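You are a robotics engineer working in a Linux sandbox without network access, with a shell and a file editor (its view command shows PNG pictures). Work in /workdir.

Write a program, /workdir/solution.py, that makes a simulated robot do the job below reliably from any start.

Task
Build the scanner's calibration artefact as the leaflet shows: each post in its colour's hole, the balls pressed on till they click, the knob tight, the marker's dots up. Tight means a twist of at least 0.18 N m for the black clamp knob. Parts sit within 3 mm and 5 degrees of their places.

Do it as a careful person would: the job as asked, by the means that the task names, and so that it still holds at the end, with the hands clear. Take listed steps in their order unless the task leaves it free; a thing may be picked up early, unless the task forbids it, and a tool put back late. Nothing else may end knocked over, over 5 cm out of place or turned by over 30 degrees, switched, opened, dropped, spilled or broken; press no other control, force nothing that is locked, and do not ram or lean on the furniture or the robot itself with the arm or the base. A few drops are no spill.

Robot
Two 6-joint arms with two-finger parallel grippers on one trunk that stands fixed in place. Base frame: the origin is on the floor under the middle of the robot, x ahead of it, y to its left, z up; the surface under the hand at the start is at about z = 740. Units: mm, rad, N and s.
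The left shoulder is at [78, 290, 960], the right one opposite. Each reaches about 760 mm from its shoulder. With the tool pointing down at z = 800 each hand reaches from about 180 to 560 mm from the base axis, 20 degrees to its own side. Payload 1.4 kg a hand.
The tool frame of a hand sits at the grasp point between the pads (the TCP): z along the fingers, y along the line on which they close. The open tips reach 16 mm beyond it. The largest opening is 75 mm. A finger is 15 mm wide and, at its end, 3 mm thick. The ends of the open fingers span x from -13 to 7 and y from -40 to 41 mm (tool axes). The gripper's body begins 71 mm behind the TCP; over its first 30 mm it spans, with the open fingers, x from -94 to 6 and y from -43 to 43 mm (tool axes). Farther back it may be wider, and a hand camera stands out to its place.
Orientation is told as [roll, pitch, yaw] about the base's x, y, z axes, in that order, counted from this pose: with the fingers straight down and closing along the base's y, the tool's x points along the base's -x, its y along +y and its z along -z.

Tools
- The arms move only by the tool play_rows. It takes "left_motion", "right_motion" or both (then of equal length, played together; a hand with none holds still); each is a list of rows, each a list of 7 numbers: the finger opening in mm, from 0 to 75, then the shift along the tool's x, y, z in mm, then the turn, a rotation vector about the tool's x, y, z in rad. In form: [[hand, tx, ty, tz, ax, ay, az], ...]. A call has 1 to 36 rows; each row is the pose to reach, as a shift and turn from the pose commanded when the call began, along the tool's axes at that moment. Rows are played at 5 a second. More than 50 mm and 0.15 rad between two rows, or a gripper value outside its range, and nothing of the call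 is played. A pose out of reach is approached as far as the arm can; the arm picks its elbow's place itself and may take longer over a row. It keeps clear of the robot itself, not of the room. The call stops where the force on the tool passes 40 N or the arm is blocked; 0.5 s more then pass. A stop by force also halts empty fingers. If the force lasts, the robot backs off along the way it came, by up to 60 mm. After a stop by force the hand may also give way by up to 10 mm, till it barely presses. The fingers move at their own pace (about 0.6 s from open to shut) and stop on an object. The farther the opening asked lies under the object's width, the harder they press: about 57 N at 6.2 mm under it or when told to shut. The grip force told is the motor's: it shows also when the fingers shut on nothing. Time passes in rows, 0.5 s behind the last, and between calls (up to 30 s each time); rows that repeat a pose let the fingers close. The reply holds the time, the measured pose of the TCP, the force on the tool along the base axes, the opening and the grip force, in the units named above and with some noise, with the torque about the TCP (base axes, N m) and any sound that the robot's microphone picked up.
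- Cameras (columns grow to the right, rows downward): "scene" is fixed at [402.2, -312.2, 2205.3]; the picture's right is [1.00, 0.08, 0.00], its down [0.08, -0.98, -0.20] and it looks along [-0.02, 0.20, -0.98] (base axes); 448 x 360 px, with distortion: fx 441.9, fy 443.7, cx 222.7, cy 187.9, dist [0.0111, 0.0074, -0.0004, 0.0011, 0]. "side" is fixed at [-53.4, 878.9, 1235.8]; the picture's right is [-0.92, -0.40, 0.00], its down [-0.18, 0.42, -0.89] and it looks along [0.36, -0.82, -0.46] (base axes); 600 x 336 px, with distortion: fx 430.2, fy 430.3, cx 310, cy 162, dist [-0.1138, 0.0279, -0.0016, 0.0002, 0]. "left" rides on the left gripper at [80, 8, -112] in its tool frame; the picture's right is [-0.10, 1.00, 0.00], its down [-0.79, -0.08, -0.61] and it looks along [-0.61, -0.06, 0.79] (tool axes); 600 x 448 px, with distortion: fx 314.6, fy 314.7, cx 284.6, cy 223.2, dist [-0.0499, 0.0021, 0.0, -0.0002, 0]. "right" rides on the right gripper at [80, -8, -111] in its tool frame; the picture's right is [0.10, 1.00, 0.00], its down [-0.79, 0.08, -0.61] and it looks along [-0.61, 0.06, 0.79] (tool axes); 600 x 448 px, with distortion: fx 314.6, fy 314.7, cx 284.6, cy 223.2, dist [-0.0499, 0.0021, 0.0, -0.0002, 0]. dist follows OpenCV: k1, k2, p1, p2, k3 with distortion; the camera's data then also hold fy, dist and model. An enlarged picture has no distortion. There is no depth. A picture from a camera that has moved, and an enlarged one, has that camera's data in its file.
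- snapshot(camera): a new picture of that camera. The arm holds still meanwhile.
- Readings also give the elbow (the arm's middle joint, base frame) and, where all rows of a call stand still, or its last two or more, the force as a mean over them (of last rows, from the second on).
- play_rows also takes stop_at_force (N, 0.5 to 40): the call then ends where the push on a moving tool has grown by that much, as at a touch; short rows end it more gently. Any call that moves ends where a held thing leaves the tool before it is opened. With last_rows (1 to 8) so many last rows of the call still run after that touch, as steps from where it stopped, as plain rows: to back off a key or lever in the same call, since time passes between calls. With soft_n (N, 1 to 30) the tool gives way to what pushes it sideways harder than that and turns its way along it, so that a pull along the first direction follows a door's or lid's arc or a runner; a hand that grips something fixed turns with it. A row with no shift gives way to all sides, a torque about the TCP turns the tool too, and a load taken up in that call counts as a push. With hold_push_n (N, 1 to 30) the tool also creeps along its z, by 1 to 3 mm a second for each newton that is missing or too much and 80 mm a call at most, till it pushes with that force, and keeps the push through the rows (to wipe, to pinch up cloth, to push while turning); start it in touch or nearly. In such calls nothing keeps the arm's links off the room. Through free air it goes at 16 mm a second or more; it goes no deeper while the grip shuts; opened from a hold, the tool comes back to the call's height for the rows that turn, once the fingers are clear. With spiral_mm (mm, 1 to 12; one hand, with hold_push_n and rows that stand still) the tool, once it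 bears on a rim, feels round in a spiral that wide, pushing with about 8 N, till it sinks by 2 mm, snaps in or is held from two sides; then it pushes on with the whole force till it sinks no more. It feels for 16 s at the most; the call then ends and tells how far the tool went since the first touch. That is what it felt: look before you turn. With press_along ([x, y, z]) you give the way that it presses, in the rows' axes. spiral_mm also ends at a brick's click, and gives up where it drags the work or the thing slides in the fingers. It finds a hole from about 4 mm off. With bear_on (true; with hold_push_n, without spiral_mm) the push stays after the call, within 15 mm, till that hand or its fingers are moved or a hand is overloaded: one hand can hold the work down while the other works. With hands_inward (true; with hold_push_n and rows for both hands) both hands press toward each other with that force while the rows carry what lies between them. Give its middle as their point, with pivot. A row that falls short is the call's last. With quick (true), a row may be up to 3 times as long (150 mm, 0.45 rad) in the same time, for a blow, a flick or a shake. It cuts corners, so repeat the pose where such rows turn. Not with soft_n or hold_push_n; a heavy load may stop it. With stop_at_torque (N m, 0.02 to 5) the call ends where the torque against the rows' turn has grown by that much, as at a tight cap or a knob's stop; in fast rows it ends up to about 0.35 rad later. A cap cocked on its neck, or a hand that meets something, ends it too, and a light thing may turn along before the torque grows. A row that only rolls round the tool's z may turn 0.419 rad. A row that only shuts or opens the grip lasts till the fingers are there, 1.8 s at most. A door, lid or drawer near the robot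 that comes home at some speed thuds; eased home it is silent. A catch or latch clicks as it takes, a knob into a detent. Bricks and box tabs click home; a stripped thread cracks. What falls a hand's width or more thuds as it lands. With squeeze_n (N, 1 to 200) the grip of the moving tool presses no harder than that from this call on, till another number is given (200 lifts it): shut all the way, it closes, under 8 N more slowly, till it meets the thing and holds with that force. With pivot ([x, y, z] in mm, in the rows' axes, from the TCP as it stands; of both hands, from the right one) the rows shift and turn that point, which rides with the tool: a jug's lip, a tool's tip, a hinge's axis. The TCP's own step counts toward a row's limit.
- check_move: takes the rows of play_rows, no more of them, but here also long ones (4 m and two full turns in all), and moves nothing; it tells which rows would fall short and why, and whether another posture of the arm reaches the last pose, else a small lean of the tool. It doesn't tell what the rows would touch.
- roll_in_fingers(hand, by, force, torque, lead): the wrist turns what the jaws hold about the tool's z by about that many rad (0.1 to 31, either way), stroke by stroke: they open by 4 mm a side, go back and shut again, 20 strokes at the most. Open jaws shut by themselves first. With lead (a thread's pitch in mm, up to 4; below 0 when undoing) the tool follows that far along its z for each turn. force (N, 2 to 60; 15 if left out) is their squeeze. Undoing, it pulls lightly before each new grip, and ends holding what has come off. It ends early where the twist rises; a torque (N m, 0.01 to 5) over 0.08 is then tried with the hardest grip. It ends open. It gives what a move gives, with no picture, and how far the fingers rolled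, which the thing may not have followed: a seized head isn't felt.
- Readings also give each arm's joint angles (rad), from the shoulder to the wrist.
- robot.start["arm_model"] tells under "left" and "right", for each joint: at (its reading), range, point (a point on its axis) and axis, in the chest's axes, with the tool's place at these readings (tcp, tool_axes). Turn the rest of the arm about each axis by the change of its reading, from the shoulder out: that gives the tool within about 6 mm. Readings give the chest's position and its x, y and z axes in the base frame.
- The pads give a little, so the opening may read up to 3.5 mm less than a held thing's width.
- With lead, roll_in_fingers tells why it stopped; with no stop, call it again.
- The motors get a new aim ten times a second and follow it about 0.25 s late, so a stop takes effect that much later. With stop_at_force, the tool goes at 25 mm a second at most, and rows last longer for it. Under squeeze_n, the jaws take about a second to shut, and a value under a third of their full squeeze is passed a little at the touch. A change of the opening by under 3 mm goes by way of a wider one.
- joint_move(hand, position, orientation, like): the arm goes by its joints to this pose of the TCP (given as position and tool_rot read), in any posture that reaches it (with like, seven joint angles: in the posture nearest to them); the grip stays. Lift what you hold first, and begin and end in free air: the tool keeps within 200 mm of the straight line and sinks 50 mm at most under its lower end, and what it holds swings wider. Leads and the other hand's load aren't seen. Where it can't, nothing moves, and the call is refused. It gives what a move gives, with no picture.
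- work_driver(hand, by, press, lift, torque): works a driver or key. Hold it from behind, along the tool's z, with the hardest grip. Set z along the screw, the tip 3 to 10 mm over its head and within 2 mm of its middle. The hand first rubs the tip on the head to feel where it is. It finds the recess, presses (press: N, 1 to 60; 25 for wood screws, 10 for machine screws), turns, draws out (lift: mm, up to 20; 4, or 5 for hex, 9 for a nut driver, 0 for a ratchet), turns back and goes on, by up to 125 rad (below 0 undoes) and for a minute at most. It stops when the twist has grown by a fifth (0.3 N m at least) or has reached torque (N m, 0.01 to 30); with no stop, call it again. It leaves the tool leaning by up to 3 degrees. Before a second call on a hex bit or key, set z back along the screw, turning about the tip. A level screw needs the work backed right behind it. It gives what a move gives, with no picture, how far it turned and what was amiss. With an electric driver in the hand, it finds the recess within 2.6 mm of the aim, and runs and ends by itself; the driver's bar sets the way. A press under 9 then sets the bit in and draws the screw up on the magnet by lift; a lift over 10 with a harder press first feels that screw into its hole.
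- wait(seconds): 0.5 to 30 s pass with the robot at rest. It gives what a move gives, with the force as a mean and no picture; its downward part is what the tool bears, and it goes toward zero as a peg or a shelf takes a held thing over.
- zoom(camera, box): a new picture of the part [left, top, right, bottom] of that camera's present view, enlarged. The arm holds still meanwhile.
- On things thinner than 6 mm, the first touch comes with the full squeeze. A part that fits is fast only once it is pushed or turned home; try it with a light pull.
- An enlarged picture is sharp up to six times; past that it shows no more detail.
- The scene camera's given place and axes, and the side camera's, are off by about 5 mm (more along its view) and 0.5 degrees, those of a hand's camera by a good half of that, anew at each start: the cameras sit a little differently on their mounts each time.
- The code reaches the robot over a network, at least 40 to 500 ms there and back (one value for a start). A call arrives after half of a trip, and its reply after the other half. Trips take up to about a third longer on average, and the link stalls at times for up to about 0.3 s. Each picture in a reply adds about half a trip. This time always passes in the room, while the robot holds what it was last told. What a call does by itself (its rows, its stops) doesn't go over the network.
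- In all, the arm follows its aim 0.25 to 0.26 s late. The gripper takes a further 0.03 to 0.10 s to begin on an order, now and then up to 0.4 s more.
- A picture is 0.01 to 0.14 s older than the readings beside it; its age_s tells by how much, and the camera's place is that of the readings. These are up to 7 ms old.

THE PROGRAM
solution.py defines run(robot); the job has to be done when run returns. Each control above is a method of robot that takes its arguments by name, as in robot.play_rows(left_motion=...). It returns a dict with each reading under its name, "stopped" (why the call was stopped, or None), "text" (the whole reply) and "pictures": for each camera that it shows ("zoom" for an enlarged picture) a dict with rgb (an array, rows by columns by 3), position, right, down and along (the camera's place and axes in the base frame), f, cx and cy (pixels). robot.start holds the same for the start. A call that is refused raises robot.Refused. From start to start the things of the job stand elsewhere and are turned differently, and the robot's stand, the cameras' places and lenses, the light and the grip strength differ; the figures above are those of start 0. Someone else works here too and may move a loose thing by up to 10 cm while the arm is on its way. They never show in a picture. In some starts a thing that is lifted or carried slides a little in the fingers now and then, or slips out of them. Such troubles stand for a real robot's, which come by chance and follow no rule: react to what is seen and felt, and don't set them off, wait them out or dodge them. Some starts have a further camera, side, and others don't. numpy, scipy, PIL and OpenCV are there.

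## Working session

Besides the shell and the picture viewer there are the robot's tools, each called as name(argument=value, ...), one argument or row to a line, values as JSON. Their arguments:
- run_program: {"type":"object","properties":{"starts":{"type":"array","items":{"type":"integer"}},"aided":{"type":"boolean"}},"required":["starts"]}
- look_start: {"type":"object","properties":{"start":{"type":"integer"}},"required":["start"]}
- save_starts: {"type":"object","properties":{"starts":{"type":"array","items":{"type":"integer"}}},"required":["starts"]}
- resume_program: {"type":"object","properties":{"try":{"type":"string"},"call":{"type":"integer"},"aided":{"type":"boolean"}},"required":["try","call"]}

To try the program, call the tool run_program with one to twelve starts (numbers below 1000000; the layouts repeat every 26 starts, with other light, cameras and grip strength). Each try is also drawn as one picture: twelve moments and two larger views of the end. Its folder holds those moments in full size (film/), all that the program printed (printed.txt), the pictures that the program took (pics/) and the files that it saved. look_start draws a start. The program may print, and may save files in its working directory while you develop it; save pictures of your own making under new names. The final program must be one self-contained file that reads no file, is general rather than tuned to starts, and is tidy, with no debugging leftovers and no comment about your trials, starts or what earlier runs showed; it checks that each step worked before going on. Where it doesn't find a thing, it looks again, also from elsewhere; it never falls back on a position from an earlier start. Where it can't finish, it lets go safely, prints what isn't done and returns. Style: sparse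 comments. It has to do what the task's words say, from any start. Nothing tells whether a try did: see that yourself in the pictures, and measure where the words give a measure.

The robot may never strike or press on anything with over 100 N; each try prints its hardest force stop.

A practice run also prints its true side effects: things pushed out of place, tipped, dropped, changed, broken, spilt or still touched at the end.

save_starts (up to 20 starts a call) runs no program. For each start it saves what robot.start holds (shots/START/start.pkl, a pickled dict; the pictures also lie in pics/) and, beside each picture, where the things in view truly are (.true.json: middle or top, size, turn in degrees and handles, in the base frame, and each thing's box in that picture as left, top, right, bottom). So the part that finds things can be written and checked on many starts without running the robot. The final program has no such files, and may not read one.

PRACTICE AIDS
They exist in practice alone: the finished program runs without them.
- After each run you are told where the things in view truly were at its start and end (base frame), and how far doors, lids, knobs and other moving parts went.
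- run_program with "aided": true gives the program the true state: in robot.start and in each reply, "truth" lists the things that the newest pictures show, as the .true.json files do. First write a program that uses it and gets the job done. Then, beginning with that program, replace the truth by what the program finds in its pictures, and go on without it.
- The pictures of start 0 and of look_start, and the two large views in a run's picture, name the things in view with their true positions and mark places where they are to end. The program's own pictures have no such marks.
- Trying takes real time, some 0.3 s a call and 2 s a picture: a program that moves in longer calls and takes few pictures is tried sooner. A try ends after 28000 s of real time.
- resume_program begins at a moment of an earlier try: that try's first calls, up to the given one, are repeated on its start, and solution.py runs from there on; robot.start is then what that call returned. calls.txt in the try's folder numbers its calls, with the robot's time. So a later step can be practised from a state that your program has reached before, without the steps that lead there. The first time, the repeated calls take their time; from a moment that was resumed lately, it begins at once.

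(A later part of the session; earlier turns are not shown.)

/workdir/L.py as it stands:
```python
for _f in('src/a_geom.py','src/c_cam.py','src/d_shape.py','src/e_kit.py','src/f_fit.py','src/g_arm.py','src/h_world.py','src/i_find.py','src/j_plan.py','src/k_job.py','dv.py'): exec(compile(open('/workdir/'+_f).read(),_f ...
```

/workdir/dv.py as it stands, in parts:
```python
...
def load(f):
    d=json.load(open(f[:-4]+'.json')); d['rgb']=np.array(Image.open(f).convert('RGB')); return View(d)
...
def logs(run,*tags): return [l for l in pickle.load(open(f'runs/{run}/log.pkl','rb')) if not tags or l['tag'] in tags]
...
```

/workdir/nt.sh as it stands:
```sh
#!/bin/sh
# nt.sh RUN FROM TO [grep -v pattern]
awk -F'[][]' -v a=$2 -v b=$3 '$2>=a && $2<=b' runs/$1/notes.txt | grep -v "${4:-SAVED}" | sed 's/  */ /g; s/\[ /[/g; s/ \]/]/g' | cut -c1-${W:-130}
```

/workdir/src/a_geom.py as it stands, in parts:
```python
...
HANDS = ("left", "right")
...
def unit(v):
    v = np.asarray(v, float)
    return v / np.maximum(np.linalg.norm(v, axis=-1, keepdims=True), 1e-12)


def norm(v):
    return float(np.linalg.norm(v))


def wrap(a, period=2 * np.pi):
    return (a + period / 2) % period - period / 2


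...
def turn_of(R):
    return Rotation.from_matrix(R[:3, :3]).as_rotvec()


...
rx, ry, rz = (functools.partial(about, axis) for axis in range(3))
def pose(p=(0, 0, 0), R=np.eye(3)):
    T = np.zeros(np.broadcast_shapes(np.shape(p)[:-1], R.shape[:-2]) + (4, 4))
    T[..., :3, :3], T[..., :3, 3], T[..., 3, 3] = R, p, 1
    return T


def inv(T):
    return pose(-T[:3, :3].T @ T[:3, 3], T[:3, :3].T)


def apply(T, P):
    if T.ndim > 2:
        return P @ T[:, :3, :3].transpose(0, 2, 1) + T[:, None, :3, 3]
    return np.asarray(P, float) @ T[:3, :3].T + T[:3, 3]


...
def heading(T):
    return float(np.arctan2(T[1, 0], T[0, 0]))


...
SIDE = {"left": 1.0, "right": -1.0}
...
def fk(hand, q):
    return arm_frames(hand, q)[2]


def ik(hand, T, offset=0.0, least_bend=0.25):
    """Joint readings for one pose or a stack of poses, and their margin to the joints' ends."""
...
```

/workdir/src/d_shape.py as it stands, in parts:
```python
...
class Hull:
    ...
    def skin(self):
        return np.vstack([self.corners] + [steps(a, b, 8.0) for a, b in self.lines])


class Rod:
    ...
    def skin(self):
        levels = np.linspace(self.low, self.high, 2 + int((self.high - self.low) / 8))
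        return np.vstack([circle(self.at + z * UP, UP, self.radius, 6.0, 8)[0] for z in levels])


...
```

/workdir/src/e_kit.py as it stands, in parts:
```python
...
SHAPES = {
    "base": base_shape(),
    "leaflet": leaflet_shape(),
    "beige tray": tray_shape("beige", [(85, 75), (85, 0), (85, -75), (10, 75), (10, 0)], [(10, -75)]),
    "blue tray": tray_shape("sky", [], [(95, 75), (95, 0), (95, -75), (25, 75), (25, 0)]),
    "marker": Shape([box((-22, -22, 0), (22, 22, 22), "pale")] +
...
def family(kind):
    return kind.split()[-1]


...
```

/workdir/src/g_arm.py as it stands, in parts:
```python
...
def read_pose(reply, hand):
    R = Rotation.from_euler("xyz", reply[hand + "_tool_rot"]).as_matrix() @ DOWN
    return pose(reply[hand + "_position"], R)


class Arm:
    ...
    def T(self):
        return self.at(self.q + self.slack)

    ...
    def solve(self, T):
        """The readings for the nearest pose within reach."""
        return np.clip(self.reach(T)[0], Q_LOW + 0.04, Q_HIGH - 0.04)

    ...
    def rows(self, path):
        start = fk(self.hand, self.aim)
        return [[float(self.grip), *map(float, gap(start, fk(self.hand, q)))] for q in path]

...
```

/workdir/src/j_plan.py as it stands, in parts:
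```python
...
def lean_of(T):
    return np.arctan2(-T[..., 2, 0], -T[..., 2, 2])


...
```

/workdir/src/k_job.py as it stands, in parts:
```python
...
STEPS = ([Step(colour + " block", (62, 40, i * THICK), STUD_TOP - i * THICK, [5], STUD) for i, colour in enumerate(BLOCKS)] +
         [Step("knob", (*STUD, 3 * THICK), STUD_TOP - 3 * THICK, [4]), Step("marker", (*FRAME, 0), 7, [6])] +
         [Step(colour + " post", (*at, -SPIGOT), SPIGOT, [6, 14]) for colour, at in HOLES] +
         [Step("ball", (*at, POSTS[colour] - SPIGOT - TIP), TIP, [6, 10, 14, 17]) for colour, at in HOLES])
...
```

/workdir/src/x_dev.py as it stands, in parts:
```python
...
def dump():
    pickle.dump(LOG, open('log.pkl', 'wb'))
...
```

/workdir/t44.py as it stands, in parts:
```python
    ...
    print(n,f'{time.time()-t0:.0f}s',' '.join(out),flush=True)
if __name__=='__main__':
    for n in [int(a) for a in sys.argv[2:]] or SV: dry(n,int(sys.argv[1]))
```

```bash
cd /workdir && cat > rel.py <<'E'
exec(open('/workdir/L.py').read())
def rels(runs):
    out=[]
    for d in sorted(glob.glob(f'runs/{runs}_*')):
        run=d.split('/')[1]; L=logs(run,'rel','final')
        if not L: continue
        # true base pose from seated parts
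        b=L[0]['base'] or next(l['base'] for l in L if l['base']); c,yaw=np.array(b[0][0]),np.radians(b[0][1])
        P=[];Q=[]
        for l in L:
            if l['tag']=='final' and l['step']<10 and l['truth']:
                st=STEPS[l['step']]; loc=st.T[:2,3]; w=c[:2]+rz(yaw)[:2,:2]@loc; t=min(l['truth'],key=lambda t:norm(np.array(t[0][:2])-w))
                if norm(np.array(t[0][:2])-w)<3: P.append(loc);Q.append(t[0][:2])
        P=np.array([[0,0]]*2+P,float);Q=np.array([c[:2]]*2+Q,float)
        r=optimize.least_squares(lambda x:np.r_[(x[:2]+P@rz(x[2])[:2,:2].T-Q).ravel(),(x[2]-yaw)*60],[*c[:2],yaw]).x
        B=pose([r[0],r[1],762],rz(r[2]))
        for l in L:
            if l['tag']!='rel' or not l['truth']: continue
            st=STEPS[l['step']]; m=SHAPES[st.kind].middle; cm=np.array([0,0,SHAPES[st.kind].skin[:,2].max()/2])
            if st.kind=='ball': cm=np.array([0,0,18.])
            g=apply(B@st.T,cm); meas=apply(l['T'],cm)-apply(l['goal'],cm)
            t=min(l['truth'],key=lambda t:norm(np.array(t[0])-g-meas)); true=np.array(t[0])-g
            f=rz(-heading(l['tool'])-np.pi)
            tipm=apply(l['T'],apply(inv(st.T),st.mate))-apply(l['goal'],apply(inv(st.T),st.mate))
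            out.append(dict(l,run=run,s=int(run.split('start')[1]),kind=family(st.kind),meas=f@meas,true=f@true,err=f@(meas-true),tip=f@tipm,tilt=f@np.degrees(turn_of(l['T']@inv(l['goal']))),ttilt=t[2],tyaw=wrap(t[1]-np.degrees(r[2]),90 if st.kind=='marker' else 180),
                 lean=np.degrees(lean_of(l['tool'])),los=f@unit(apply(l['T'],m)-l['cam'][:3,3]),entry=st.entry))
    return out
np.set_printoptions(precision=1,suppress=True,linewidth=200)
if __name__=='__main__':
    R=rels(sys.argv[1]); pickle.dump(R,open(f'/tmp/rel{sys.argv[1]}.pkl','wb'))
    for k in ('block','knob','marker','post','ball'):
        print(k)
        o=[]
        for s,i in sorted({(r['s'],r['step']) for r in R if r['kind']==k}):
            X=[r for r in R if (r['s'],r['step'])==(s,i) and r['what']=='look' and norm(r['err'])<12]
            if X: E=np.array([r['err'] for r in X]); o.append(f"{s}.{i} L{X[0]['lean']:.0f} n{len(X)} {np.median(E,0)}".replace('  ',' ').replace('[ ','['))
        if k!='ball': print(' | '.join(o))
        E=np.array([r['err'] for r in R if r['kind']==k and r['what']=='look' and norm(r['err'])<12]); print('  mean',E.mean(0),'sd',E.std(0))
E
python3 rel.py 028
```

```text
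block
26.0 L-11 n12 [1.2 -0.1 -0.6] | 26.1 L-5 n8 [1. -0.1 -0.4] | 26.2 L17 n7 [0.4 -0.2 0. ] | 27.0 L23 n3 [0.5 0.4 -0.6] | 27.1 L22 n4 [0.8 0.2 0.3] | 27.2 L10 n2 [0.2 -0.4 -0.7] | 28.0 L24 n7 [0.5 -0.4 -0. ] | 28.1 L29 n3 [1.1 -0.2 -0. ] | 28.2 L29 n3 [1.1 0.1 0.2] | 29.0 L28 n2 [0.3 -1.8 -0.6] | 29.1 L-5 n26 [-0.2 1.2 -0.1] | 29.2 L1 n15 [-0.1 0.8 -0.3] | 30.0 L6 n7 [0.  0.4 -0.5] | 30.1 L6 n4 [0.4 -0.1 -0.4] | 30.2 L-19 n4 [0.3 -0.4 -0.8] | 31.0 L-16 n19 [-0.1 -0.2 -0.3] | 31.1 L17 n3 [-0.3 0.5 0.6] | 31.2 L6 n3 [-0.3 -0.4 0.4] | 35.0 L41 n11 [0.6 -1.6 -0.2] | 35.1 L-22 n4 [0.3 1.8 -0.1] | 35.2 L46 n30 [0.3 -0.9 0.1] | 36.0 L29 n3 [0.3 -0.4 0.3] | 36.1 L35 n7 [0.4 0.2 0. ] | 36.2 L25 n4 [-0.8 -0.3 0.7] | 39.0 L30 n2 [0.3 0.5 -0.1] | 39.1 L28 n3 [0.9 0.8 0.1] | 39.2 L36 n3 [0.3 -0.8 -0.7] | 40.0 L7 n3 [-0.1 0.1 -0.6] | 40.1 L12 n2 [0.5 -0.8 -0.4] | 40.2 L12 n2 [0.5 -0.4 -0.7] | 44.0 L-5 n3 [-0.8 1.1 -0.5] | 44.1 L11 n2 [0.  1.2 -0.1] | 44.2 L6 n4 [0.3 0.4 -0.4] | 45.0 L12 n9 [0.2 -0.1 -0.2] | 45.1 L13 n2 [0.7 0.6 -0. ] | 45.2 L37 n37 [0.2 -0.4 0.2]
  mean [ 0.2 -0.1 -0.1] sd [0.5 0.8 0.4]
knob
26.3 L-6 n3 [1.9 0.9 -1.9] | 27.3 L18 n4 [0.6 0.2 -0.8] | 28.3 L32 n49 [-2.2 0.2 1. ] | 29.3 L25 n4 [-0.2 0.1 0.2] | 30.3 L37 n6 [-0.9 0.5 0.8] | 31.3 L18 n3 [0. 0.1 0.1] | 36.3 L36 n3 [-0.6 0.5 0.3] | 39.3 L23 n9 [0.2 0.5 0.2] | 40.3 L41 n43 [-0.9 0.6 0.5] | 44.3 L6 n3 [0.4 -0.5 -0.7]
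  mean [-1.2  0.3  0.6] sd [1.4 0.4 0.9]
marker
26.4 L12 n2 [0.8 0.1 -0.8] | 27.4 L12 n6 [0.8 0.3 -0.9] | 28.4 L24 n32 [-0.5 -0.3 0.6] | 29.4 L-4 n2 [0.3 -0.4 -0.8] | 30.4 L12 n3 [0.6 0.2 -1.1] | 31.4 L12 n4 [1.  0.4 -0.9] | 35.4 L21 n3 [1.1 -0.3 -0.8] | 36.4 L13 n2 [0.4 -0.4 -1.1] | 39.4 L11 n6 [1.3 -0.1 -0.9] | 40.4 L12 n2 [1.1 0.5 -0.9] | 44.4 L5 n2 [0.4 -0.7 -0.8] | 45.4 L53 n4 [-1.1 0.4 10.5]
  mean [ 0.1 -0.1  0.5] sd [1.3 0.4 3. ]
post
26.5 L16 n2 [0.8 0.3 -1. ] | 26.6 L19 n6 [3.1 0.8 -2. ] | 26.7 L16 n2 [1.7 -0.4 -1.6] | 26.8 L12 n8 [-1.8 0.6 1.6] | 26.9 L14 n4 [3.3 -0.3 -3.2] | 27.5 L14 n2 [0.3 0. -0.7] | 27.6 L13 n2 [-0.1 0. -0.1] | 27.7 L10 n2 [1. -0.3 -0.8] | 27.8 L13 n2 [0.3 -0. -1.4] | 27.9 L14 n7 [2.9 -0. -2.3] | 28.5 L13 n2 [0.7 -0.1 -0.1] | 28.6 L29 n27 [0.1 -0.1 -0.1] | 28.7 L11 n2 [-1.  0.  0.5] | 28.8 L11 n5 [-0.3 0.1 -0.1] | 28.9 L11 n2 [-1.2 0.4 1.2] | 29.5 L19 n2 [0.2 -0.3 -0.8] | 29.6 L-6 n2 [1.1 0.8 -2.9] | 29.7 L19 n4 [0.3 -0.2 -1.4] | 29.8 L14 n2 [-1.3 -0.8 0.8] | 29.9 L16 n2 [1. -0.5 -1.9] | 30.5 L12 n6 [1.3 0.1 -1.4] | 30.6 L18 n6 [-1.2 0.1 1.3] | 30.7 L30 n3 [1. -0.3 -0.2] | 30.8 L18 n2 [-0.  0. -0.4] | 30.9 L20 n2 [0.4 -0.3 -0.8] | 31.5 L16 n2 [0.3 0.2 -1. ] | 31.6 L23 n2 [-0.5 0.7 -0.2] | 31.7 L13 n4 [0.8 0.1 -1.1] | 31.8 L10 n2 [0.6 0.6 -0.6] | 31.9 L13 n5 [2.3 -0.1 -2.2] | 35.5 L16 n5 [1.1 0.2 -0.6] | 35.6 L16 n10 [0.3 0.5 0.3] | 35.7 L28 n12 [1.5 0.1 -0.5] | 35.8 L16 n2 [0.3 0.7 0.4] | 35.9 L27 n4 [1.1 -0.2 0.1] | 36.5 L11 n6 [3.6 0.3 -3.8] | 36.6 L29 n11 [0.3 -0.1 -0.3] | 36.7 L19 n3 [-1.6 0.1 0.4] | 36.8 L18 n2 [-0.8 -0.3 -0.4] | 36.9 L8 n2 [-0.8 0.2 0.4] | 39.5 L12 n2 [0.3 0. -0.3] | 39.6 L17 n2 [-0.5 0.5 0.2] | 39.7 L17 n4 [1.2 0.1 -0.8] | 39.8 L10 n2 [0.6 -0.1 -1. ] | 39.9 L13 n4 [2.6 0.3 -2.3] | 40.5 L42 n2 [1.3 -0. -0.5] | 40.6 L12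 n2 [0.6 0.5 -0.3] | 40.7 L33 n37 [-0.5 0.4 -0. ] | 40.8 L12 n2 [-0.3 1.3 0.6] | 40.9 L30 n11 [-0.1 0.3 -0.2] | 44.5 L11 n2 [-0.5 -0.2 -0.5] | 44.7 L10 n4 [0.3 -0.1 -1.6] | 44.8 L10 n2 [-0. -0.3 -0.8] | 44.9 L14 n10 [1.3 -0.3 -1.5] | 45.5 L25 n7 [0.8 0.1 -1. ] | 45.6 L34 n38 [0.8 -0.2 -0.7] | 45.7 L22 n3 [-0.1 -0. -0.1] | 45.8 L28 n3 [-0.2 -0.3 -0.5] | 45.9 L31 n2 [-0.5 -0.2 0.6]
  mean [ 0.6  0.1 -0.6] sd [1.2 0.4 1.1]
ball
  mean [0.2 0.  0.1] sd [0.6 0.5 0.5]
```

```bash
cd /workdir && cat > rel2.py <<'E'
import pickle,sys,numpy as np
np.set_printoptions(precision=1,suppress=True,linewidth=200)
R=pickle.load(open(f'/tmp/rel{sys.argv[1]}.pkl','rb'))
f=lambda v:'('+' '.join('%.1f'%x for x in v)+')'
for a in sys.argv[2:]:
    s,i,*n=map(int,a.split('.')); X=[r for r in R if (r['s'],r['step'])==(s,i)][:(n or [14])[0]]
    print('==',a,X[0]['hand'],'lean %.0f'%X[0]['lean'])
    for r in X:
        e=np.array([0,0,r['entry']]); print(r['call'],r['what'][:4],'tip',f(r['tip']-e),'true tip',f(r['tip']-e-r['err']),'tilt',f(r['tilt']),r['ttilt'],'d %.1f'%r['depth'])
E
python3 rel2.py 028 28.6 40.7.12 45.2.14 40.3.12; W=120 ./nt.sh 028_start28 $(grep "STEP 6" runs/028_start28/notes.txt | sed 's/\[\([0-9]*\)\].*/\1/') 9999 "held\|base\|SAVED" | head -16
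```

```text
== 28.6 left lean 29
931 look tip (-3.1 0.1 24.2) true tip (-4.7 -0.1 24.5) tilt (-0.2 0.5 0.0) 1 d 0.0
935 look tip (4.2 -1.2 11.7) true tip (2.3 -1.1 12.5) tilt (-0.4 -0.9 -0.0) 0 d 0.0
936 peck tip (0.1 0.2 -1.7) true tip (-1.0 -0.3 -0.5) tilt (-0.2 0.4 -0.0) 1 d 0.0
937 shak tip (0.5 0.3 -2.0) true tip (-1.0 -0.2 -0.5) tilt (-0.0 0.3 -0.1) 1 d 0.0
940 look tip (0.4 0.1 -1.9) true tip (-0.9 -0.3 -0.5) tilt (-0.1 0.1 -0.0) 1 d 0.0
943 look tip (3.0 -0.5 6.7) true tip (2.2 -1.1 7.5) tilt (-0.3 -0.7 -0.0) 0 d -1.2
944 peck tip (1.2 0.5 -3.2) true tip (-0.0 0.2 -3.5) tilt (-0.2 0.1 -0.1) 1 d -1.2
945 shak tip (0.9 1.7 -4.5) true tip (-0.1 0.2 -5.5) tilt (-0.1 0.2 0.0) 1 d -1.2
948 look tip (-0.8 0.1 -5.3) true tip (-0.1 0.2 -5.5) tilt (-0.1 0.4 -0.0) 1 d -1.2
951 look tip (2.8 -0.6 4.8) true tip (1.9 -0.5 5.5) tilt (-0.2 2.0 0.0) 0 d -1.2
957 peck tip (1.2 0.6 -0.3) true tip (0.4 -0.8 -0.5) tilt (-0.6 0.3 -0.0) 2 d -1.2
958 shak tip (-1.5 0.8 -1.8) true tip (-1.6 0.4 -2.5) tilt (-0.4 0.6 -0.1) 2 d -1.2
961 look tip (-0.4 0.1 -3.1) true tip (-1.5 0.3 -2.5) tilt (-0.7 0.4 -0.0) 2 d -1.2
964 look tip (2.9 -0.7 5.9) true tip (1.6 -0.4 6.5) tilt (-0.8 -0.4 -0.0) 3 d -1.2
== 40.7.12 left lean 33
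778 look tip (-1.4 -3.0 24.2) true tip (-3.4 -3.2 24.6) tilt (0.4 3.7 -0.0) 2 d 0.0
794 look tip (0.7 0.6 -3.4) true tip (-1.4 0.5 -2.5) tilt (0.6 0.3 -0.0) 1 d 0.0
802 look tip (3.4 0.9 5.7) true tip (1.5 0.5 6.5) tilt (0.1 -0.7 0.0) 2 d 0.0
807 peck tip (-0.1 -0.4 0.2) true tip (-1.8 0.9 -0.5) tilt (0.0 0.0 -0.1) 1 d 0.0
808 shak tip (0.2 -0.1 -0.9) true tip (-1.2 0.2 -1.5) tilt (0.1 -0.0 -0.2) 1 d 0.0
811 look tip (0.7 0.6 -1.9) true tip (-1.1 0.2 -1.5) tilt (0.1 -0.1 0.0) 1 d 0.0
814 look tip (-0.5 0.6 -1.2) true tip (-1.3 0.2 -0.5) tilt (0.1 0.2 -0.0) 1 d -1.3
818 peck tip (-1.2 0.8 -3.2) true tip (-0.8 -0.7 -3.5) tilt (0.1 0.2 0.1) 1 d -1.3
819 shak tip (-1.4 1.0 -4.9) true tip (-1.4 0.2 -4.5) tilt (0.2 0.2 -0.2) 1 d -1.3
822 look tip (0.1 0.5 -4.5) true tip (-1.0 0.2 -4.5) tilt (0.2 -0.3 0.0) 1 d -1.3
825 look tip (0.4 0.6 -2.0) true tip (-0.2 0.8 -1.5) tilt (0.2 -0.4 0.0) 1 d -1.3
837 look tip (4.7 0.7 11.1) true tip (4.3 0.2 11.5) tilt (0.2 -0.7 0.0) 2 d -1.3
== 45.2.14 right lean 37
219 look tip (-2.6 2.2 21.3) true tip (-2.7 3.1 20.8) tilt (0.6 0.7 0.4) 1 d -0.3
228 look tip (0.0 0.5 3.3) true tip (0.4 0.8 3.2) tilt (-0.0 -0.9 -0.3) 1 d -0.3
236 look tip (1.7 -2.0 17.3) true tip (2.3 -1.5 17.2) tilt (-1.1 -1.1 -0.4) 2 d -0.3
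242 look tip (2.6 -1.0 11.3) true tip (2.4 -0.4 11.3) tilt (-0.9 -1.3 -0.2) 2 d -0.3
245 peck tip (-1.0 0.5 -0.4) true tip (-0.6 2.8 0.0) tilt (0.1 -0.3 -0.4) 1 d -0.3
246 shak tip (-0.7 0.9 -0.8) true tip (-0.6 2.8 0.0) tilt (0.1 -0.2 -0.4) 1 d -0.3
249 look tip (-1.5 2.1 0.4) true tip (-0.5 2.8 0.1) tilt (-0.1 -0.8 -0.4) 1 d -0.3
252 look tip (-1.7 2.6 5.5) true tip (-1.5 2.8 5.2) tilt (-0.4 -1.0 -0.4) 1 d -0.2
266 look tip (2.9 -2.7 13.8) true tip (2.2 -2.5 13.1) tilt (-1.1 -0.7 -0.3) 2 d -0.2
270 look tip (-0.5 -0.6 9.6) true tip (-0.8 -0.3 9.0) tilt (-0.7 0.1 -0.5) 1 d -0.2
274 look tip (1.9 -1.2 9.8) true tip (1.3 -0.4 9.1) tilt (-0.9 -0.6 -0.4) 1 d -0.2
277 peck tip (-1.3 0.3 -0.7) true tip (-1.7 1.8 -0.1) tilt (0.1 0.3 -0.6) 1 d -0.2
278 shak tip (-2.2 -0.3 -1.3) true tip (-1.7 1.8 -0.1) tilt (-0.1 0.6 -0.6) 1 d -0.2
281 look tip (-2.0 1.6 0.0) true tip (-1.7 1.8 -0.0) tilt (-0.3 0.0 -0.5) 1 d -0.2
== 40.3.12 left lean 41
207 look tip (1.4 0.9 25.9) true tip (2.6 0.7 24.5) tilt (0.4 0.8 -0.0) 1 d 0.0
220 look tip (0.6 0.1 -0.5) true tip (1.1 -0.5 -1.5) tilt (0.1 0.3 -0.0) 0 d 0.0
229 look tip (0.8 -0.1 4.7) true tip (1.2 -0.6 3.5) tilt (-0.1 -0.2 0.0) 1 d 0.0
234 look tip (2.9 -0.1 6.4) true tip (4.0 -1.0 5.5) tilt (-0.1 -0.5 0.0) 1 d 0.0
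238 peck tip (0.2 -0.4 1.0) true tip (1.1 -0.6 -1.5) tilt (0.1 0.1 -0.1) 0 d 0.0
239 shak tip (-1.8 -0.0 -3.2) true tip (-0.4 -0.3 -4.5) tilt (0.2 0.6 -0.0) 1 d 0.0
242 look tip (-0.7 0.7 -5.6) true tip (0.5 0.2 -6.5) tilt (0.0 0.4 -0.0) 0 d 0.0
245 look tip (1.1 0.7 3.6) true tip (2.0 0.0 3.5) tilt (-0.0 -0.2 0.0) 1 d 0.0
248 peck tip (1.0 -0.7 1.5) true tip (2.6 -0.8 0.5) tilt (-0.2 -0.2 -0.2) 1 d 0.0
249 shak tip (0.7 -1.5 0.5) true tip (2.6 -0.8 -0.5) tilt (-0.2 -0.1 -0.5) 1 d 0.0
252 look tip (1.5 -0.7 0.7) true tip (2.6 -0.8 0.5) tilt (-0.2 -0.2 0.0) 1 d 0.0
255 look tip (2.1 -0.7 0.8) true tip (2.6 -0.8 0.5) tilt (-0.2 -0.1 0.0) 1 d 0.5
[917] PLACED 0.55 [-0.61 0.31 -0.5 0.49 1.52 -0.]
[917] STEP 6 red post 36.80 min
[917] plan red post 1.00 1.78 left True (array([596., 199., 766.]), 30)
[919] sight red post 0.70 [3.89 1.49 -4.19] [0.53 -0.42 -0.08]
[924] sight red post 0.68 [0.5 0.36 0.72] [-0.11 -0.6 -0.16]
[924] around [-1.82 -0.83 -1.29 -0.19 0.43 -0.14] 187
[925] shut 14.70 [-1.68 -0.54 -1.37 -0.11 0.48 -0.15]
[930] CREPT [-0.78 -0.25 0.1]
[931] aim [2.62 -1.72 -25.15] [0.07 2.41 1.69 -4.61 0.27 -0.07]
[935] aim [-2.97 3.21 -12.73] [0.05 1.08 0.71 -0.82 0.28 -0.1]
[936] pecked [0.16 0.15 -1.65]
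[937] shaken [0.58 -0.03 -1.99]
[940] touch -1.88 0.48 0.00 [0.41 -0.15 11.12]
[942] CREPT [-0.76 -0.17 -0.05]
[943] aim [-2.27 1.98 -7.71] [0.07 0.75 0.18 -0.17 0.2 -0.04]
[944] pecked [1.29 -0.13 -3.17]
```

```bash
cd /workdir && cat > rel3.py <<'E'
exec(open('/workdir/L.py').read())
np.set_printoptions(precision=2,suppress=True,linewidth=200)
R=pickle.load(open('/tmp/rel028.pkl','rb')); rows=[]
for run in sorted({r['run'] for r in R}):
    Q=logs(run,'q'); X=[r for r in R if r['run']==run]
    for a,b in zip(X,X[1:]):
        if a['step']!=b['step'] or a['what']!='look' or b['what']!='look' or b['call']-a['call']>16 or min(a['tip'][2],b['tip'][2])-a['entry']<3.5: continue
        h=a['hand']; qs=[np.delete(l['q'],2) for l in Q if l['hand']==h and l['call']<=b['call']]; n=sum(1 for l in Q if l['hand']==h and l['call']<=a['call']); qs=np.array(qs[n-1:])
        if len(qs)<2: continue
        H=inv(a['tool'])@a['T']; m=apply(H,SHAPES[STEPS[a['step']].kind].middle)
        p0,p1=apply(fk(h,qs[0]),m),apply(fk(h,qs[-1]),m); Rr=rz(-np.arctan2(p0[1]-300*SIDE[h],p0[0]-60)); f=rz(heading(a['tool'])+np.pi)
        res=Rr@(f@(b['meas']-a['meas'])-(p1-p0)); rt=Rr@(f@(b['true']-a['true'])-(p1-p0))
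        rows.append((res,rt,np.degrees(qs[-1]-qs[0])*[SIDE[h],1,1,1,SIDE[h],SIDE[h]],np.hypot(p0[1]-300*SIDE[h],p0[0]-60),a['s'],a['call'],np.degrees(np.abs(np.diff(qs,axis=0)).max(0)),h))
res,rt,dq,r=(np.array([x[i] for x in rows]) for i in range(4)); mv=np.array([x[6] for x in rows])
print(len(rows),'sd meas',res.std(0),'true',rt.std(0))
for name,sel in (('q0 still',mv[:,0]<0.03),('q0 moved',mv[:,0]>=0.03),('q0 still,q4 still',(mv[:,0]<0.03)&(mv[:,4]<.03)),('q0 still,q4 moved',(mv[:,0]<0.03)&(mv[:,4]>.03))):
    print(name,sel.sum(),res[sel].mean(0),res[sel].std(0),rt[sel].std(0))
    if sel.sum()>20:
        A=np.c_[dq[sel],np.sign(dq[sel])*(np.abs(dq[sel])>.05)]; 
        for k in range(3):
            c=np.linalg.solve(A.T@A+1*np.eye(12),A.T@res[sel,k]); print('   ',k,c,'->%.2f'%(res[sel,k]-A@c).std())
for x in sorted(rows,key=lambda x:-abs(x[0][1]))[:8]: print(x[4],x[5],x[7],x[0],x[1],x[2],round(x[3]))
T=[l for d in glob.glob('runs/028_*') for l in logs(d.split('/')[1],'trim')]
for j in range(6):
    for w in (-1,1):
        e=np.degrees([l['err'][j] for l in T if l['way'][j]==w]); g=np.degrees([l['lag'][j] for l in T if l['way'][j]==w])
        if len(e): print('q%d %+d n=%d err %.2f sd %.2f lag %.2f sd %.2f'%(j,w,len(e),e.mean(),e.std(),g.mean(),g.std()),end=' | ')
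    print()
E
python3 rel3.py
```

```text
298 sd meas [0.67 0.99 0.91] true [0.61 0.99 0.75]
q0 still 47 [ 0.02 -0.1   0.12] [0.54 0.3  0.66] [0.53 0.49 0.73]
    0 [ 0.    0.03  0.1   0.06 -0.31 -0.01  0.   -0.03  0.18  0.06  0.23 -0.03] ->0.49
    1 [ 0.    0.   -0.09 -0.05  0.04  0.02  0.   -0.11 -0.01  0.05 -0.03  0.06] ->0.28
    2 [ 0.   -0.03  0.12  0.08 -0.38  0.02  0.    0.36  0.21  0.02  0.38  0.17] ->0.55
q0 moved 251 [0.   0.02 0.08] [0.69 1.07 0.95] [0.62 1.06 0.75]
    0 [ 0.26  0.02  0.05  0.03 -0.04 -0.69 -0.05 -0.02 -0.02  0.04  0.04  0.26] ->0.62
    1 [-0.33  0.09  0.12  0.01  0.24 -0.95  0.44 -0.14 -0.08  0.06 -0.08  0.5 ] ->0.89
    2 [ 0.3  -0.18  0.03  0.   -0.09 -0.64 -0.1   0.04 -0.11 -0.03  0.06  0.22] ->0.89
q0 still,q4 still 10 [-0.21 -0.08 -0.23] [0.63 0.42 0.56] [0.53 0.37 0.65]
q0 still,q4 moved 37 [ 0.08 -0.11  0.22] [0.49 0.26 0.65] [0.51 0.52 0.73]
    0 [ 0.   -0.04  0.07  0.05 -0.31 -0.    0.    0.04  0.21 -0.01  0.23 -0.02] ->0.43
    1 [ 0.    0.02 -0.05 -0.01  0.06  0.01  0.   -0.06  0.02  0.05 -0.03  0.04] ->0.25
    2 [ 0.   -0.11  0.01  0.02 -0.41  0.04  0.    0.26  0.21 -0.12  0.36  0.19] ->0.55
45 604 left [6.46 8.03 8.55] [-0.39  4.55 -0.48] [ 2.92 -0.69  3.5  -3.95  5.21 -4.41] 587
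45 654 left [2.34 2.5  0.39] [0.02 1.34 1.49] [-0.57 -1.89  3.61 -2.52 -4.3   1.78] 587
35 380 right [-0.42 -2.41  0.01] [ 0.03 -2.25  0.14] [-0.23 -0.23  4.93 -6.13  1.03 -0.11] 601
45 670 left [-3.3  -2.31 -2.  ] [-0.9  -0.62 -1.39] [ 0.11 -0.63  1.78 -2.41 -1.6   1.15] 583
29 399 left [0.5  2.26 0.3 ] [-0.49  1.42  0.61] [-0.74 -0.17  4.53 -6.02  0.11  0.06] 555
40 458 left [-0.28 -2.24  0.03] [ 1.07 -1.55 -0.25] [ 0.06  0.11  4.81 -5.5   0.    0.  ] 637
28 1075 left [ 1.17 -2.17  0.72] [-0.15 -2.46  1.17] [ 0.4  -1.43  1.95 -1.38 -0.52  0.  ] 519
45 547 left [ 0.74 -2.02  2.9 ] [-1.84 -3.66 -1.  ] [-1.2   0.   -2.29  4.18 -2.69  0.8 ] 570
q0 -1 n=89 err 0.03 sd 0.11 lag -0.51 sd 0.04 | q0 +1 n=124 err -0.09 sd 0.19 lag 0.57 sd 0.09 | 

q2 -1 n=220 err 0.08 sd 0.45 lag -1.24 sd 0.20 | q2 +1 n=245 err 0.10 sd 0.62 lag 0.98 sd 0.23 | 
q3 -1 n=1294 err 0.10 sd 0.46 lag -1.14 sd 0.19 | q3 +1 n=810 err -0.56 sd 1.21 lag 1.00 sd 0.25 | 
q4 -1 n=1041 err 0.44 sd 0.53 lag -1.02 sd 0.15 | q4 +1 n=506 err -0.09 sd 0.29 lag 0.91 sd 0.13 | 
q5 -1 n=41 err 0.08 sd 0.22 lag -0.85 sd 0.04 | q5 +1 n=84 err -0.30 sd 0.37 lag 1.06 sd 0.21 | 
```

```bash
cd /workdir && cat > tr.py <<'E'
exec(open('/workdir/L.py').read())
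np.set_printoptions(precision=2,suppress=True,linewidth=200)
R=pickle.load(open(f'/tmp/rel{sys.argv[1]}.pkl','rb'))
for d in sorted(glob.glob(f'runs/{sys.argv[1]}_*')):
    run=d.split('/')[1]; T=logs(run,'trim'); X=[r for r in R if r['run']==run]
    def free(l):
        a=[r for r in X if r['call']<l['call']]; b=[r for r in X if r['call']>=l['call']]
        return a and b and l['call']-a[-1]['call']<14 and a[-1]['tip'][2]-a[-1]['entry']>6.5 and (b[0]['tip'][2]-b[0]['entry']>5 or b[0]['what']=='pecked')
    T=[l for l in T if free(l)]
    for h in HANDS:
        o=''
        for j in (2,3,4):
            for w in (-1,1):
                n=np.degrees([l['lag'][j]-l['err'][j] for l in T if l['way'][j]==w and l['hand']==h])
                o+=f' | q{j}{w:+d} n{len(n):3d} '+(f'{np.median(n):5.2f} {np.std(n):.2f}' if len(n)>2 else '          ')
        if sum(l['hand']==h for l in T)>30: print(run[-2:],h[0],o)
E
python3 tr.py 028; python3 - <<'E'
exec(open('/workdir/L.py').read())
np.set_printoptions(precision=2,suppress=True,linewidth=200)
for l in logs('028_start45','trim'):
    if 219<l['call']<278: print(l['call'],l['way'].astype(int),np.degrees(l['err']),np.degrees(l['lag'])[2:])
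E
```

```text
26 l  | q2-1 n  0            | q2+1 n  8  0.61 0.16 | q3-1 n 15 -1.17 0.27 | q3+1 n 11  1.07 0.21 | q4-1 n 17 -1.22 0.43 | q4+1 n 14  0.89 0.18
26 r  | q2-1 n  1            | q2+1 n  6  0.78 0.31 | q3-1 n 21 -1.21 0.23 | q3+1 n 22  3.38 1.40 | q4-1 n 18 -1.01 0.12 | q4+1 n  9  0.98 0.14
27 l  | q2-1 n  5 -0.50 0.61 | q2+1 n 10  0.40 0.31 | q3-1 n 29 -1.01 0.31 | q3+1 n 20  0.83 0.26 | q4-1 n  9 -0.82 0.14 | q4+1 n 14  0.74 0.13
27 r  | q2-1 n  0            | q2+1 n  6  0.74 0.09 | q3-1 n 22 -1.14 0.23 | q3+1 n 12  0.88 0.17 | q4-1 n 12 -1.06 0.11 | q4+1 n  5  0.98 0.12
28 l  | q2-1 n 13 -1.57 0.45 | q2+1 n  8  0.72 0.23 | q3-1 n 82 -1.25 0.27 | q3+1 n 67  0.89 0.24 | q4-1 n 50 -0.79 0.12 | q4+1 n 31  0.86 0.12
28 r  | q2-1 n 10 -1.04 0.55 | q2+1 n  7  0.60 0.29 | q3-1 n 27 -1.08 0.27 | q3+1 n 17  0.55 0.23 | q4-1 n 10 -0.74 0.13 | q4+1 n  7  1.02 0.13
29 l  | q2-1 n  3 -0.81 0.24 | q2+1 n  7  0.68 0.40 | q3-1 n 23 -0.91 0.22 | q3+1 n 14  0.69 0.23 | q4-1 n  6 -0.95 0.12 | q4+1 n 12  0.77 0.13
29 r  | q2-1 n  1            | q2+1 n  3  0.42 0.37 | q3-1 n 12 -0.73 0.24 | q3+1 n  5  0.90 0.22 | q4-1 n 15 -0.71 0.24 | q4+1 n  8  0.99 0.14
30 r  | q2-1 n  4 -1.34 0.31 | q2+1 n  8  0.66 0.26 | q3-1 n 21 -0.90 0.23 | q3+1 n 11  0.60 0.23 | q4-1 n 19 -1.50 0.31 | q4+1 n 12  1.04 0.22
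31 l  | q2-1 n  1            | q2+1 n  7  0.69 0.28 | q3-1 n 23 -1.11 0.25 | q3+1 n  9  0.80 0.25 | q4-1 n  8 -0.99 0.12 | q4+1 n 13  0.95 0.13
31 r  | q2-1 n  0            | q2+1 n  5  1.19 0.33 | q3-1 n 31 -1.31 0.31 | q3+1 n 16  0.66 0.31 | q4-1 n 43 -1.86 0.33 | q4+1 n 13  0.99 0.13
35 l  | q2-1 n  0            | q2+1 n  3  0.78 0.18 | q3-1 n 16 -0.74 0.18 | q3+1 n 12  0.79 0.26 | q4-1 n 10 -0.89 0.23 | q4+1 n  5  0.80 0.10
35 r  | q2-1 n  3 -1.82 0.46 | q2+1 n  4  1.25 0.69 | q3-1 n 32 -1.32 0.37 | q3+1 n  7  0.71 0.19 | q4-1 n 40 -1.58 0.15 | q4+1 n  2           
36 l  | q2-1 n  2            | q2+1 n  8  0.73 0.40 | q3-1 n 43 -1.77 0.48 | q3+1 n  7  1.00 0.31 | q4-1 n 14 -0.70 0.13 | q4+1 n 13  1.04 0.20
36 r  | q2-1 n  2            | q2+1 n  9  0.69 0.21 | q3-1 n 28 -1.64 0.48 | q3+1 n 11  1.08 0.53 | q4-1 n  9 -0.84 0.08 | q4+1 n 10  1.13 0.29
39 l  | q2-1 n  3 -1.22 0.19 | q2+1 n  7  0.47 0.42 | q3-1 n 41 -1.29 0.36 | q3+1 n 19  1.03 0.26 | q4-1 n 12 -0.91 0.18 | q4+1 n 15  0.73 0.11
40 l  | q2-1 n  4 -1.63 0.21 | q2+1 n  7  0.39 0.31 | q3-1 n 33 -1.01 0.35 | q3+1 n 27  1.00 0.34 | q4-1 n 15 -0.94 0.15 | q4+1 n 16  0.90 0.15
44 l  | q2-1 n  4 -1.18 0.12 | q2+1 n 10  0.57 0.41 | q3-1 n 50 -0.70 0.23 | q3+1 n 29  0.72 0.31 | q4-1 n 27 -1.37 0.32 | q4+1 n 31  1.01 0.15
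45 l  | q2-1 n 12 -1.46 0.39 | q2+1 n 17  1.73 0.53 | q3-1 n 74 -1.36 1.14 | q3+1 n174  3.64 1.53 | q4-1 n152 -1.95 0.86 | q4+1 n 32  1.01 0.36
45 r  | q2-1 n  6 -1.50 0.28 | q2+1 n  1            | q3-1 n 38 -1.20 0.36 | q3+1 n 24  0.69 0.21 | q4-1 n 28 -1.18 0.17 | q4+1 n 11  0.77 0.12
220 [ 0  0  1 -1  0  1] [ 0.02  0.19 -0.22  0.29  0.07  0.27] [ 1.1  -0.9   0.    0.85]
222 [ 0  0  0 -1 -1  0] [-0.02  0.07 -0.1   0.4   0.37 -0.06] [ 0.   -0.96 -0.75  0.  ]
223 [ 0  0  0 -1 -1  0] [-0.08 -0.18  0.37 -0.21  0.51  0.16] [ 0.   -1.04 -0.82  0.  ]
224 [ 0  0  0  0 -1  0] [-0.01  0.11 -0.24  0.22  0.36 -0.07] [ 0.   0.  -0.9  0. ]
225 [ 0  0  0  0 -1  0] [ 0.07  0.07 -0.12  0.36  0.19 -0.07] [ 0.    0.   -0.97  0.  ]
226 [ 0  0  0 -1  0  0] [-0.04  0.05 -0.01  0.04 -0.08 -0.01] [ 0. -1.  0.  0.]
230 [ 0  0 -1  1  1  0] [-0.02  0.39  0.41  0.27 -0.11 -0.16] [-1.1   0.9   0.75  0.  ]
232 [ 0  0  0 -1 -1  0] [-0.04 -0.16  0.26  0.35  0.4  -0.06] [ 0.   -1.01 -1.01  0.  ]
233 [ 0  0  0 -1 -1  0] [-0.01 -0.06  0.14 -0.59  0.34  0.19] [ 0.   -1.08 -1.08  0.  ]
234 [ 0  0  0  1 -1  0] [ 0.03  0.25 -0.48  0.27 -0.06 -0.13] [ 0.    0.85 -1.12  0.  ]
238 [ 0  0  0 -1 -1  0] [-0.06  0.14 -0.19  0.63  0.03 -0.14] [ 0.   -0.99 -1.11  0.  ]
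239 [ 0  0  0 -1 -1  0] [-0.   -0.21  0.4  -0.3   0.23  0.18] [ 0.   -1.08 -1.12  0.  ]
240 [ 0  0  0  0 -1  0] [-0.02 -0.06  0.12 -0.04  0.08 -0.09] [ 0.    0.   -1.12  0.  ]
243 [0 0 0 0 1 0] [-0.03  0.29 -0.01  0.23  0.26 -0.03] [0.   0.   0.77 0.  ]
244 [ 0  0  0 -1 -1  0] [-0.05  0.19 -0.21  0.3  -0.04 -0.  ] [ 0.   -1.02 -1.12  0.  ]
254 [ 0  0 -1  1  1  0] [-0.01  0.27  0.88 -0.25  0.25  0.05] [-1.18  0.79  0.72  0.  ]
255 [ 0  0 -1  0  0  0] [-0.13  0.1  -0.29  0.16 -0.07 -0.03] [-1.29  0.    0.    0.  ]
256 [1 0 0 0 0 0] [-0.05 -0.12  0.3  -0.11  0.1   0.04] [0. 0. 0. 0.]
258 [ 0  0  0  1 -1  0] [ 0.04  0.05 -0.11  0.56  0.15  0.09] [ 0.    0.84 -1.12  0.  ]
259 [ 0  0  0 -1  0  0] [ 0.03 -0.12  0.2   0.16  0.03  0.04] [ 0.   -1.08  0.    0.  ]
260 [ 0  0  0 -1  0  0] [-0.05 -0.11  0.22  0.12 -0.08 -0.09] [ 0.   -1.11  0.    0.  ]
261 [ 0  0  0 -1  0  0] [-0.    0.08 -0.16  0.39 -0.   -0.  ] [ 0.   -1.13  0.    0.  ]
262 [ 0  0  0 -1  0  0] [-0.02 -0.03  0.06 -0.31  0.05  0.12] [ 0.   -1.21  0.    0.  ]
263 [0 0 0 1 0 0] [-0.05  0.02 -0.01  0.48 -0.08 -0.15] [0.   0.75 0.   0.  ]
264 [ 0  0  0 -1 -1  0] [ 0.02  0.02  0.01 -0.05  0.21 -0.01] [ 0.   -1.15 -1.12  0.  ]
267 [0 0 0 1 1 0] [ 0.05  0.5  -0.3  -0.08 -0.09 -0.12] [0.   0.66 0.67 0.  ]
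268 [0 0 0 1 1 0] [ 0.02  0.02  0.04 -0.02 -0.13  0.11] [0.   0.68 0.69 0.  ]
271 [ 0  0  0 -1 -1  0] [-0.11  0.41 -0.54  0.35 -0.03 -0.17] [ 0.   -1.14 -1.12  0.  ]
272 [ 0  0  0  0 -1  0] [ 0.07 -0.03  0.05  0.08  0.39  0.14] [ 0.    0.   -1.12  0.  ]
275 [0 0 0 0 1 0] [-0.02  0.34 -0.05  0.29 -0.06 -0.02] [0.   0.   0.71 0.  ]
276 [ 0  0  0 -1  0  0] [-0.01  0.13 -0.25  0.35  0.06  0.05] [ 0.   -1.21  0.    0.  ]
```

```bash
cd /workdir && python3 - <<'E'
exec(open('/workdir/L.py').read())
np.set_printoptions(precision=3,suppress=True,linewidth=200)
st=pickle.load(open('shots/0/start.pkl','rb'))
print({k:v for k,v in st.items() if k.startswith('left')}); print({k:v for k,v in st['pictures']['left'].items() if k!='rgb'})
for l in logs('028_start45','q'):
    if 252<l['call']<277: print(l['call'],np.degrees(np.delete(l['q'],2)).round(2),l['force'])
for n in range(0,20,2):
    st=pickle.load(open(f'shots/{n}/start.pkl','rb')); print(n,[np.degrees(np.delete(st[h+'_joint angles'],2)-ik(h,read_pose(st,h))[0]).round(2) for h in HANDS],st['chest position'] if 'chest position' in st else [k for k in st if 'chest' in k])
E
```

```text
{'left_position': [302.6, 146.4, 961.2], 'left_tool_rot': [0.007, -0.012, -0.012], 'left_force': [-0.6, 0.5, -0.4], 'left_torque': [0.02, 0.0, 0.01], 'left_grip_width': 75.3, 'left_grasp_force': 0.0, 'left_joint angles': [0.499, 0.199, 0.0, 1.679, 1.257, 1.581, 0.487], 'left_elbow': [122.0, 266.0, 1220.6]}
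{'position': array([ 221.5,  155.2, 1072.3]), 'right': array([0.109, 0.994, 0.008]), 'down': array([ 0.779, -0.09 ,  0.621]), 'along': array([ 0.618, -0.062, -0.784]), 'f': 314.6, 'cx': 284.6, 'cy': 223.2, 'fy': 314.7, 'dist': array([-0.05 ,  0.002,  0.   , -0.   ,  0.   ]), 'model': 'radial', 'age_s': 0.022}
253 [ 32.09  57.81  53.    49.79  56.49 -54.2 ] [4.5, 2.5, -1.0]
254 [ 32.09  58.1   50.02  52.02  57.41 -54.2 ] [-3.4, -1.4, -1.8]
255 [ 32.03  58.1   49.1   51.91  57.41 -54.2 ] [6.8, 2.7, 0.2]
256 [ 32.31  58.1   49.22  52.02  57.41 -54.2 ] [2.8, 1.4, -0.5]
257 [ 32.31  60.28  49.1   52.08  57.52 -54.2 ] [2.7, 1.3, 0.1]
258 [ 32.31  60.39  48.82  53.    56.89 -54.2 ] [-4.3, -2.3, -1.2]
259 [ 32.31  60.39  48.82  52.6   56.89 -54.2 ] [-0.3, -0.4, -0.3]
260 [ 32.31  60.28  48.99  52.43  56.89 -54.2 ] [1.7, 0.6, -0.9]
261 [ 32.31  60.28  48.87  52.48  56.89 -54.2 ] [-0.2, 0.6, -0.1]
262 [ 32.2   60.39  48.87  52.02  56.89 -54.2 ] [-1.0, -0.1, -0.8]
263 [ 32.2   60.28  48.87  52.83  56.89 -54.2 ] [-0.3, 1.0, 0.9]
264 [ 32.2   60.22  49.22  51.91  56.78 -54.2 ] [7.0, 3.3, 1.0]
267 [ 32.31  60.1   50.02  51.51  57.18 -54.2 ] [6.8, 3.6, 0.0]
268 [ 32.31  60.28  49.68  52.08  57.41 -54.2 ] [-0.9, -0.5, -0.8]
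271 [ 32.31  60.1   50.19  51.11  56.89 -54.2 ] [7.5, 3.2, 0.6]
272 [ 32.31  60.22  50.08  51.28  56.89 -54.2 ] [1.0, 0.4, -1.2]
275 [ 32.37  60.1   50.82  51.28  57.3  -54.2 ] [0.9, 1.0, -1.3]
276 [ 32.31  60.1   50.82  51.22  57.3  -54.2 ] [-0.3, 0.3, -0.2]
0 [array([-0.03,  0.05, -0.04,  0.03, -0.09, -0.03]), array([-0.05, -0.04,  0.1 , -0.08,  0.05,  0.06])] [0.1, 0.1, 959.9]
2 [array([-0.12,  0.06, -0.02,  0.09, -0.04, -0.01]), array([-0.03, -0.04,  0.04, -0.08, -0.03,  0.02])] [-0.1, -0.0, 960.1]
4 [array([ 0.03, -0.03, -0.02, -0.05, -0.05,  0.03]), array([-0.08, -0.  , -0.06,  0.06, -0.03, -0.08])] [0.1, 0.0, 960.2]
6 [array([ 0.05, -0.04,  0.07,  0.06,  0.05,  0.05]), array([-0.02,  0.06, -0.06,  0.04, -0.05, -0.02])] [0.0, 0.0, 960.0]
8 [array([ 0.02, -0.03, -0.02,  0.03,  0.08, -0.1 ]), array([-0.04,  0.04, -0.05,  0.02, -0.01, -0.05])] [-0.0, 0.0, 960.1]
10 [array([-0.02, -0.06,  0.03, -0.05, -0.04, -0.02]), array([-0.03, -0.06,  0.05, -0.07, -0.05, -0.03])] [0.1, 0.1, 960.1]
12 [array([ 0.06,  0.03, -0.03, -0.04, -0.03, -0.06]), array([-0.  , -0.  ,  0.09, -0.09, -0.04,  0.11])] [0.0, -0.1, 960.1]
14 [array([ 0.09, -0.02,  0.03,  0.01,  0.03,  0.03]), array([-0.06,  0.  ,  0.04,  0.  ,  0.  , -0.01])] [0.0, -0.0, 960.0]
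16 [array([ 0.01, -0.03,  0.05, -0.07, -0.04,  0.01]), array([-0.02,  0.11, -0.06,  0.09, -0.02,  0.09])] [-0.2, -0.1, 960.0]
18 [array([-0.  ,  0.01,  0.  ,  0.04,  0.  , -0.  ]), array([ 0.04, -0.01, -0.06,  0.12, -0.02,  0.05])] [0.1, 0.0, 960.0]
```

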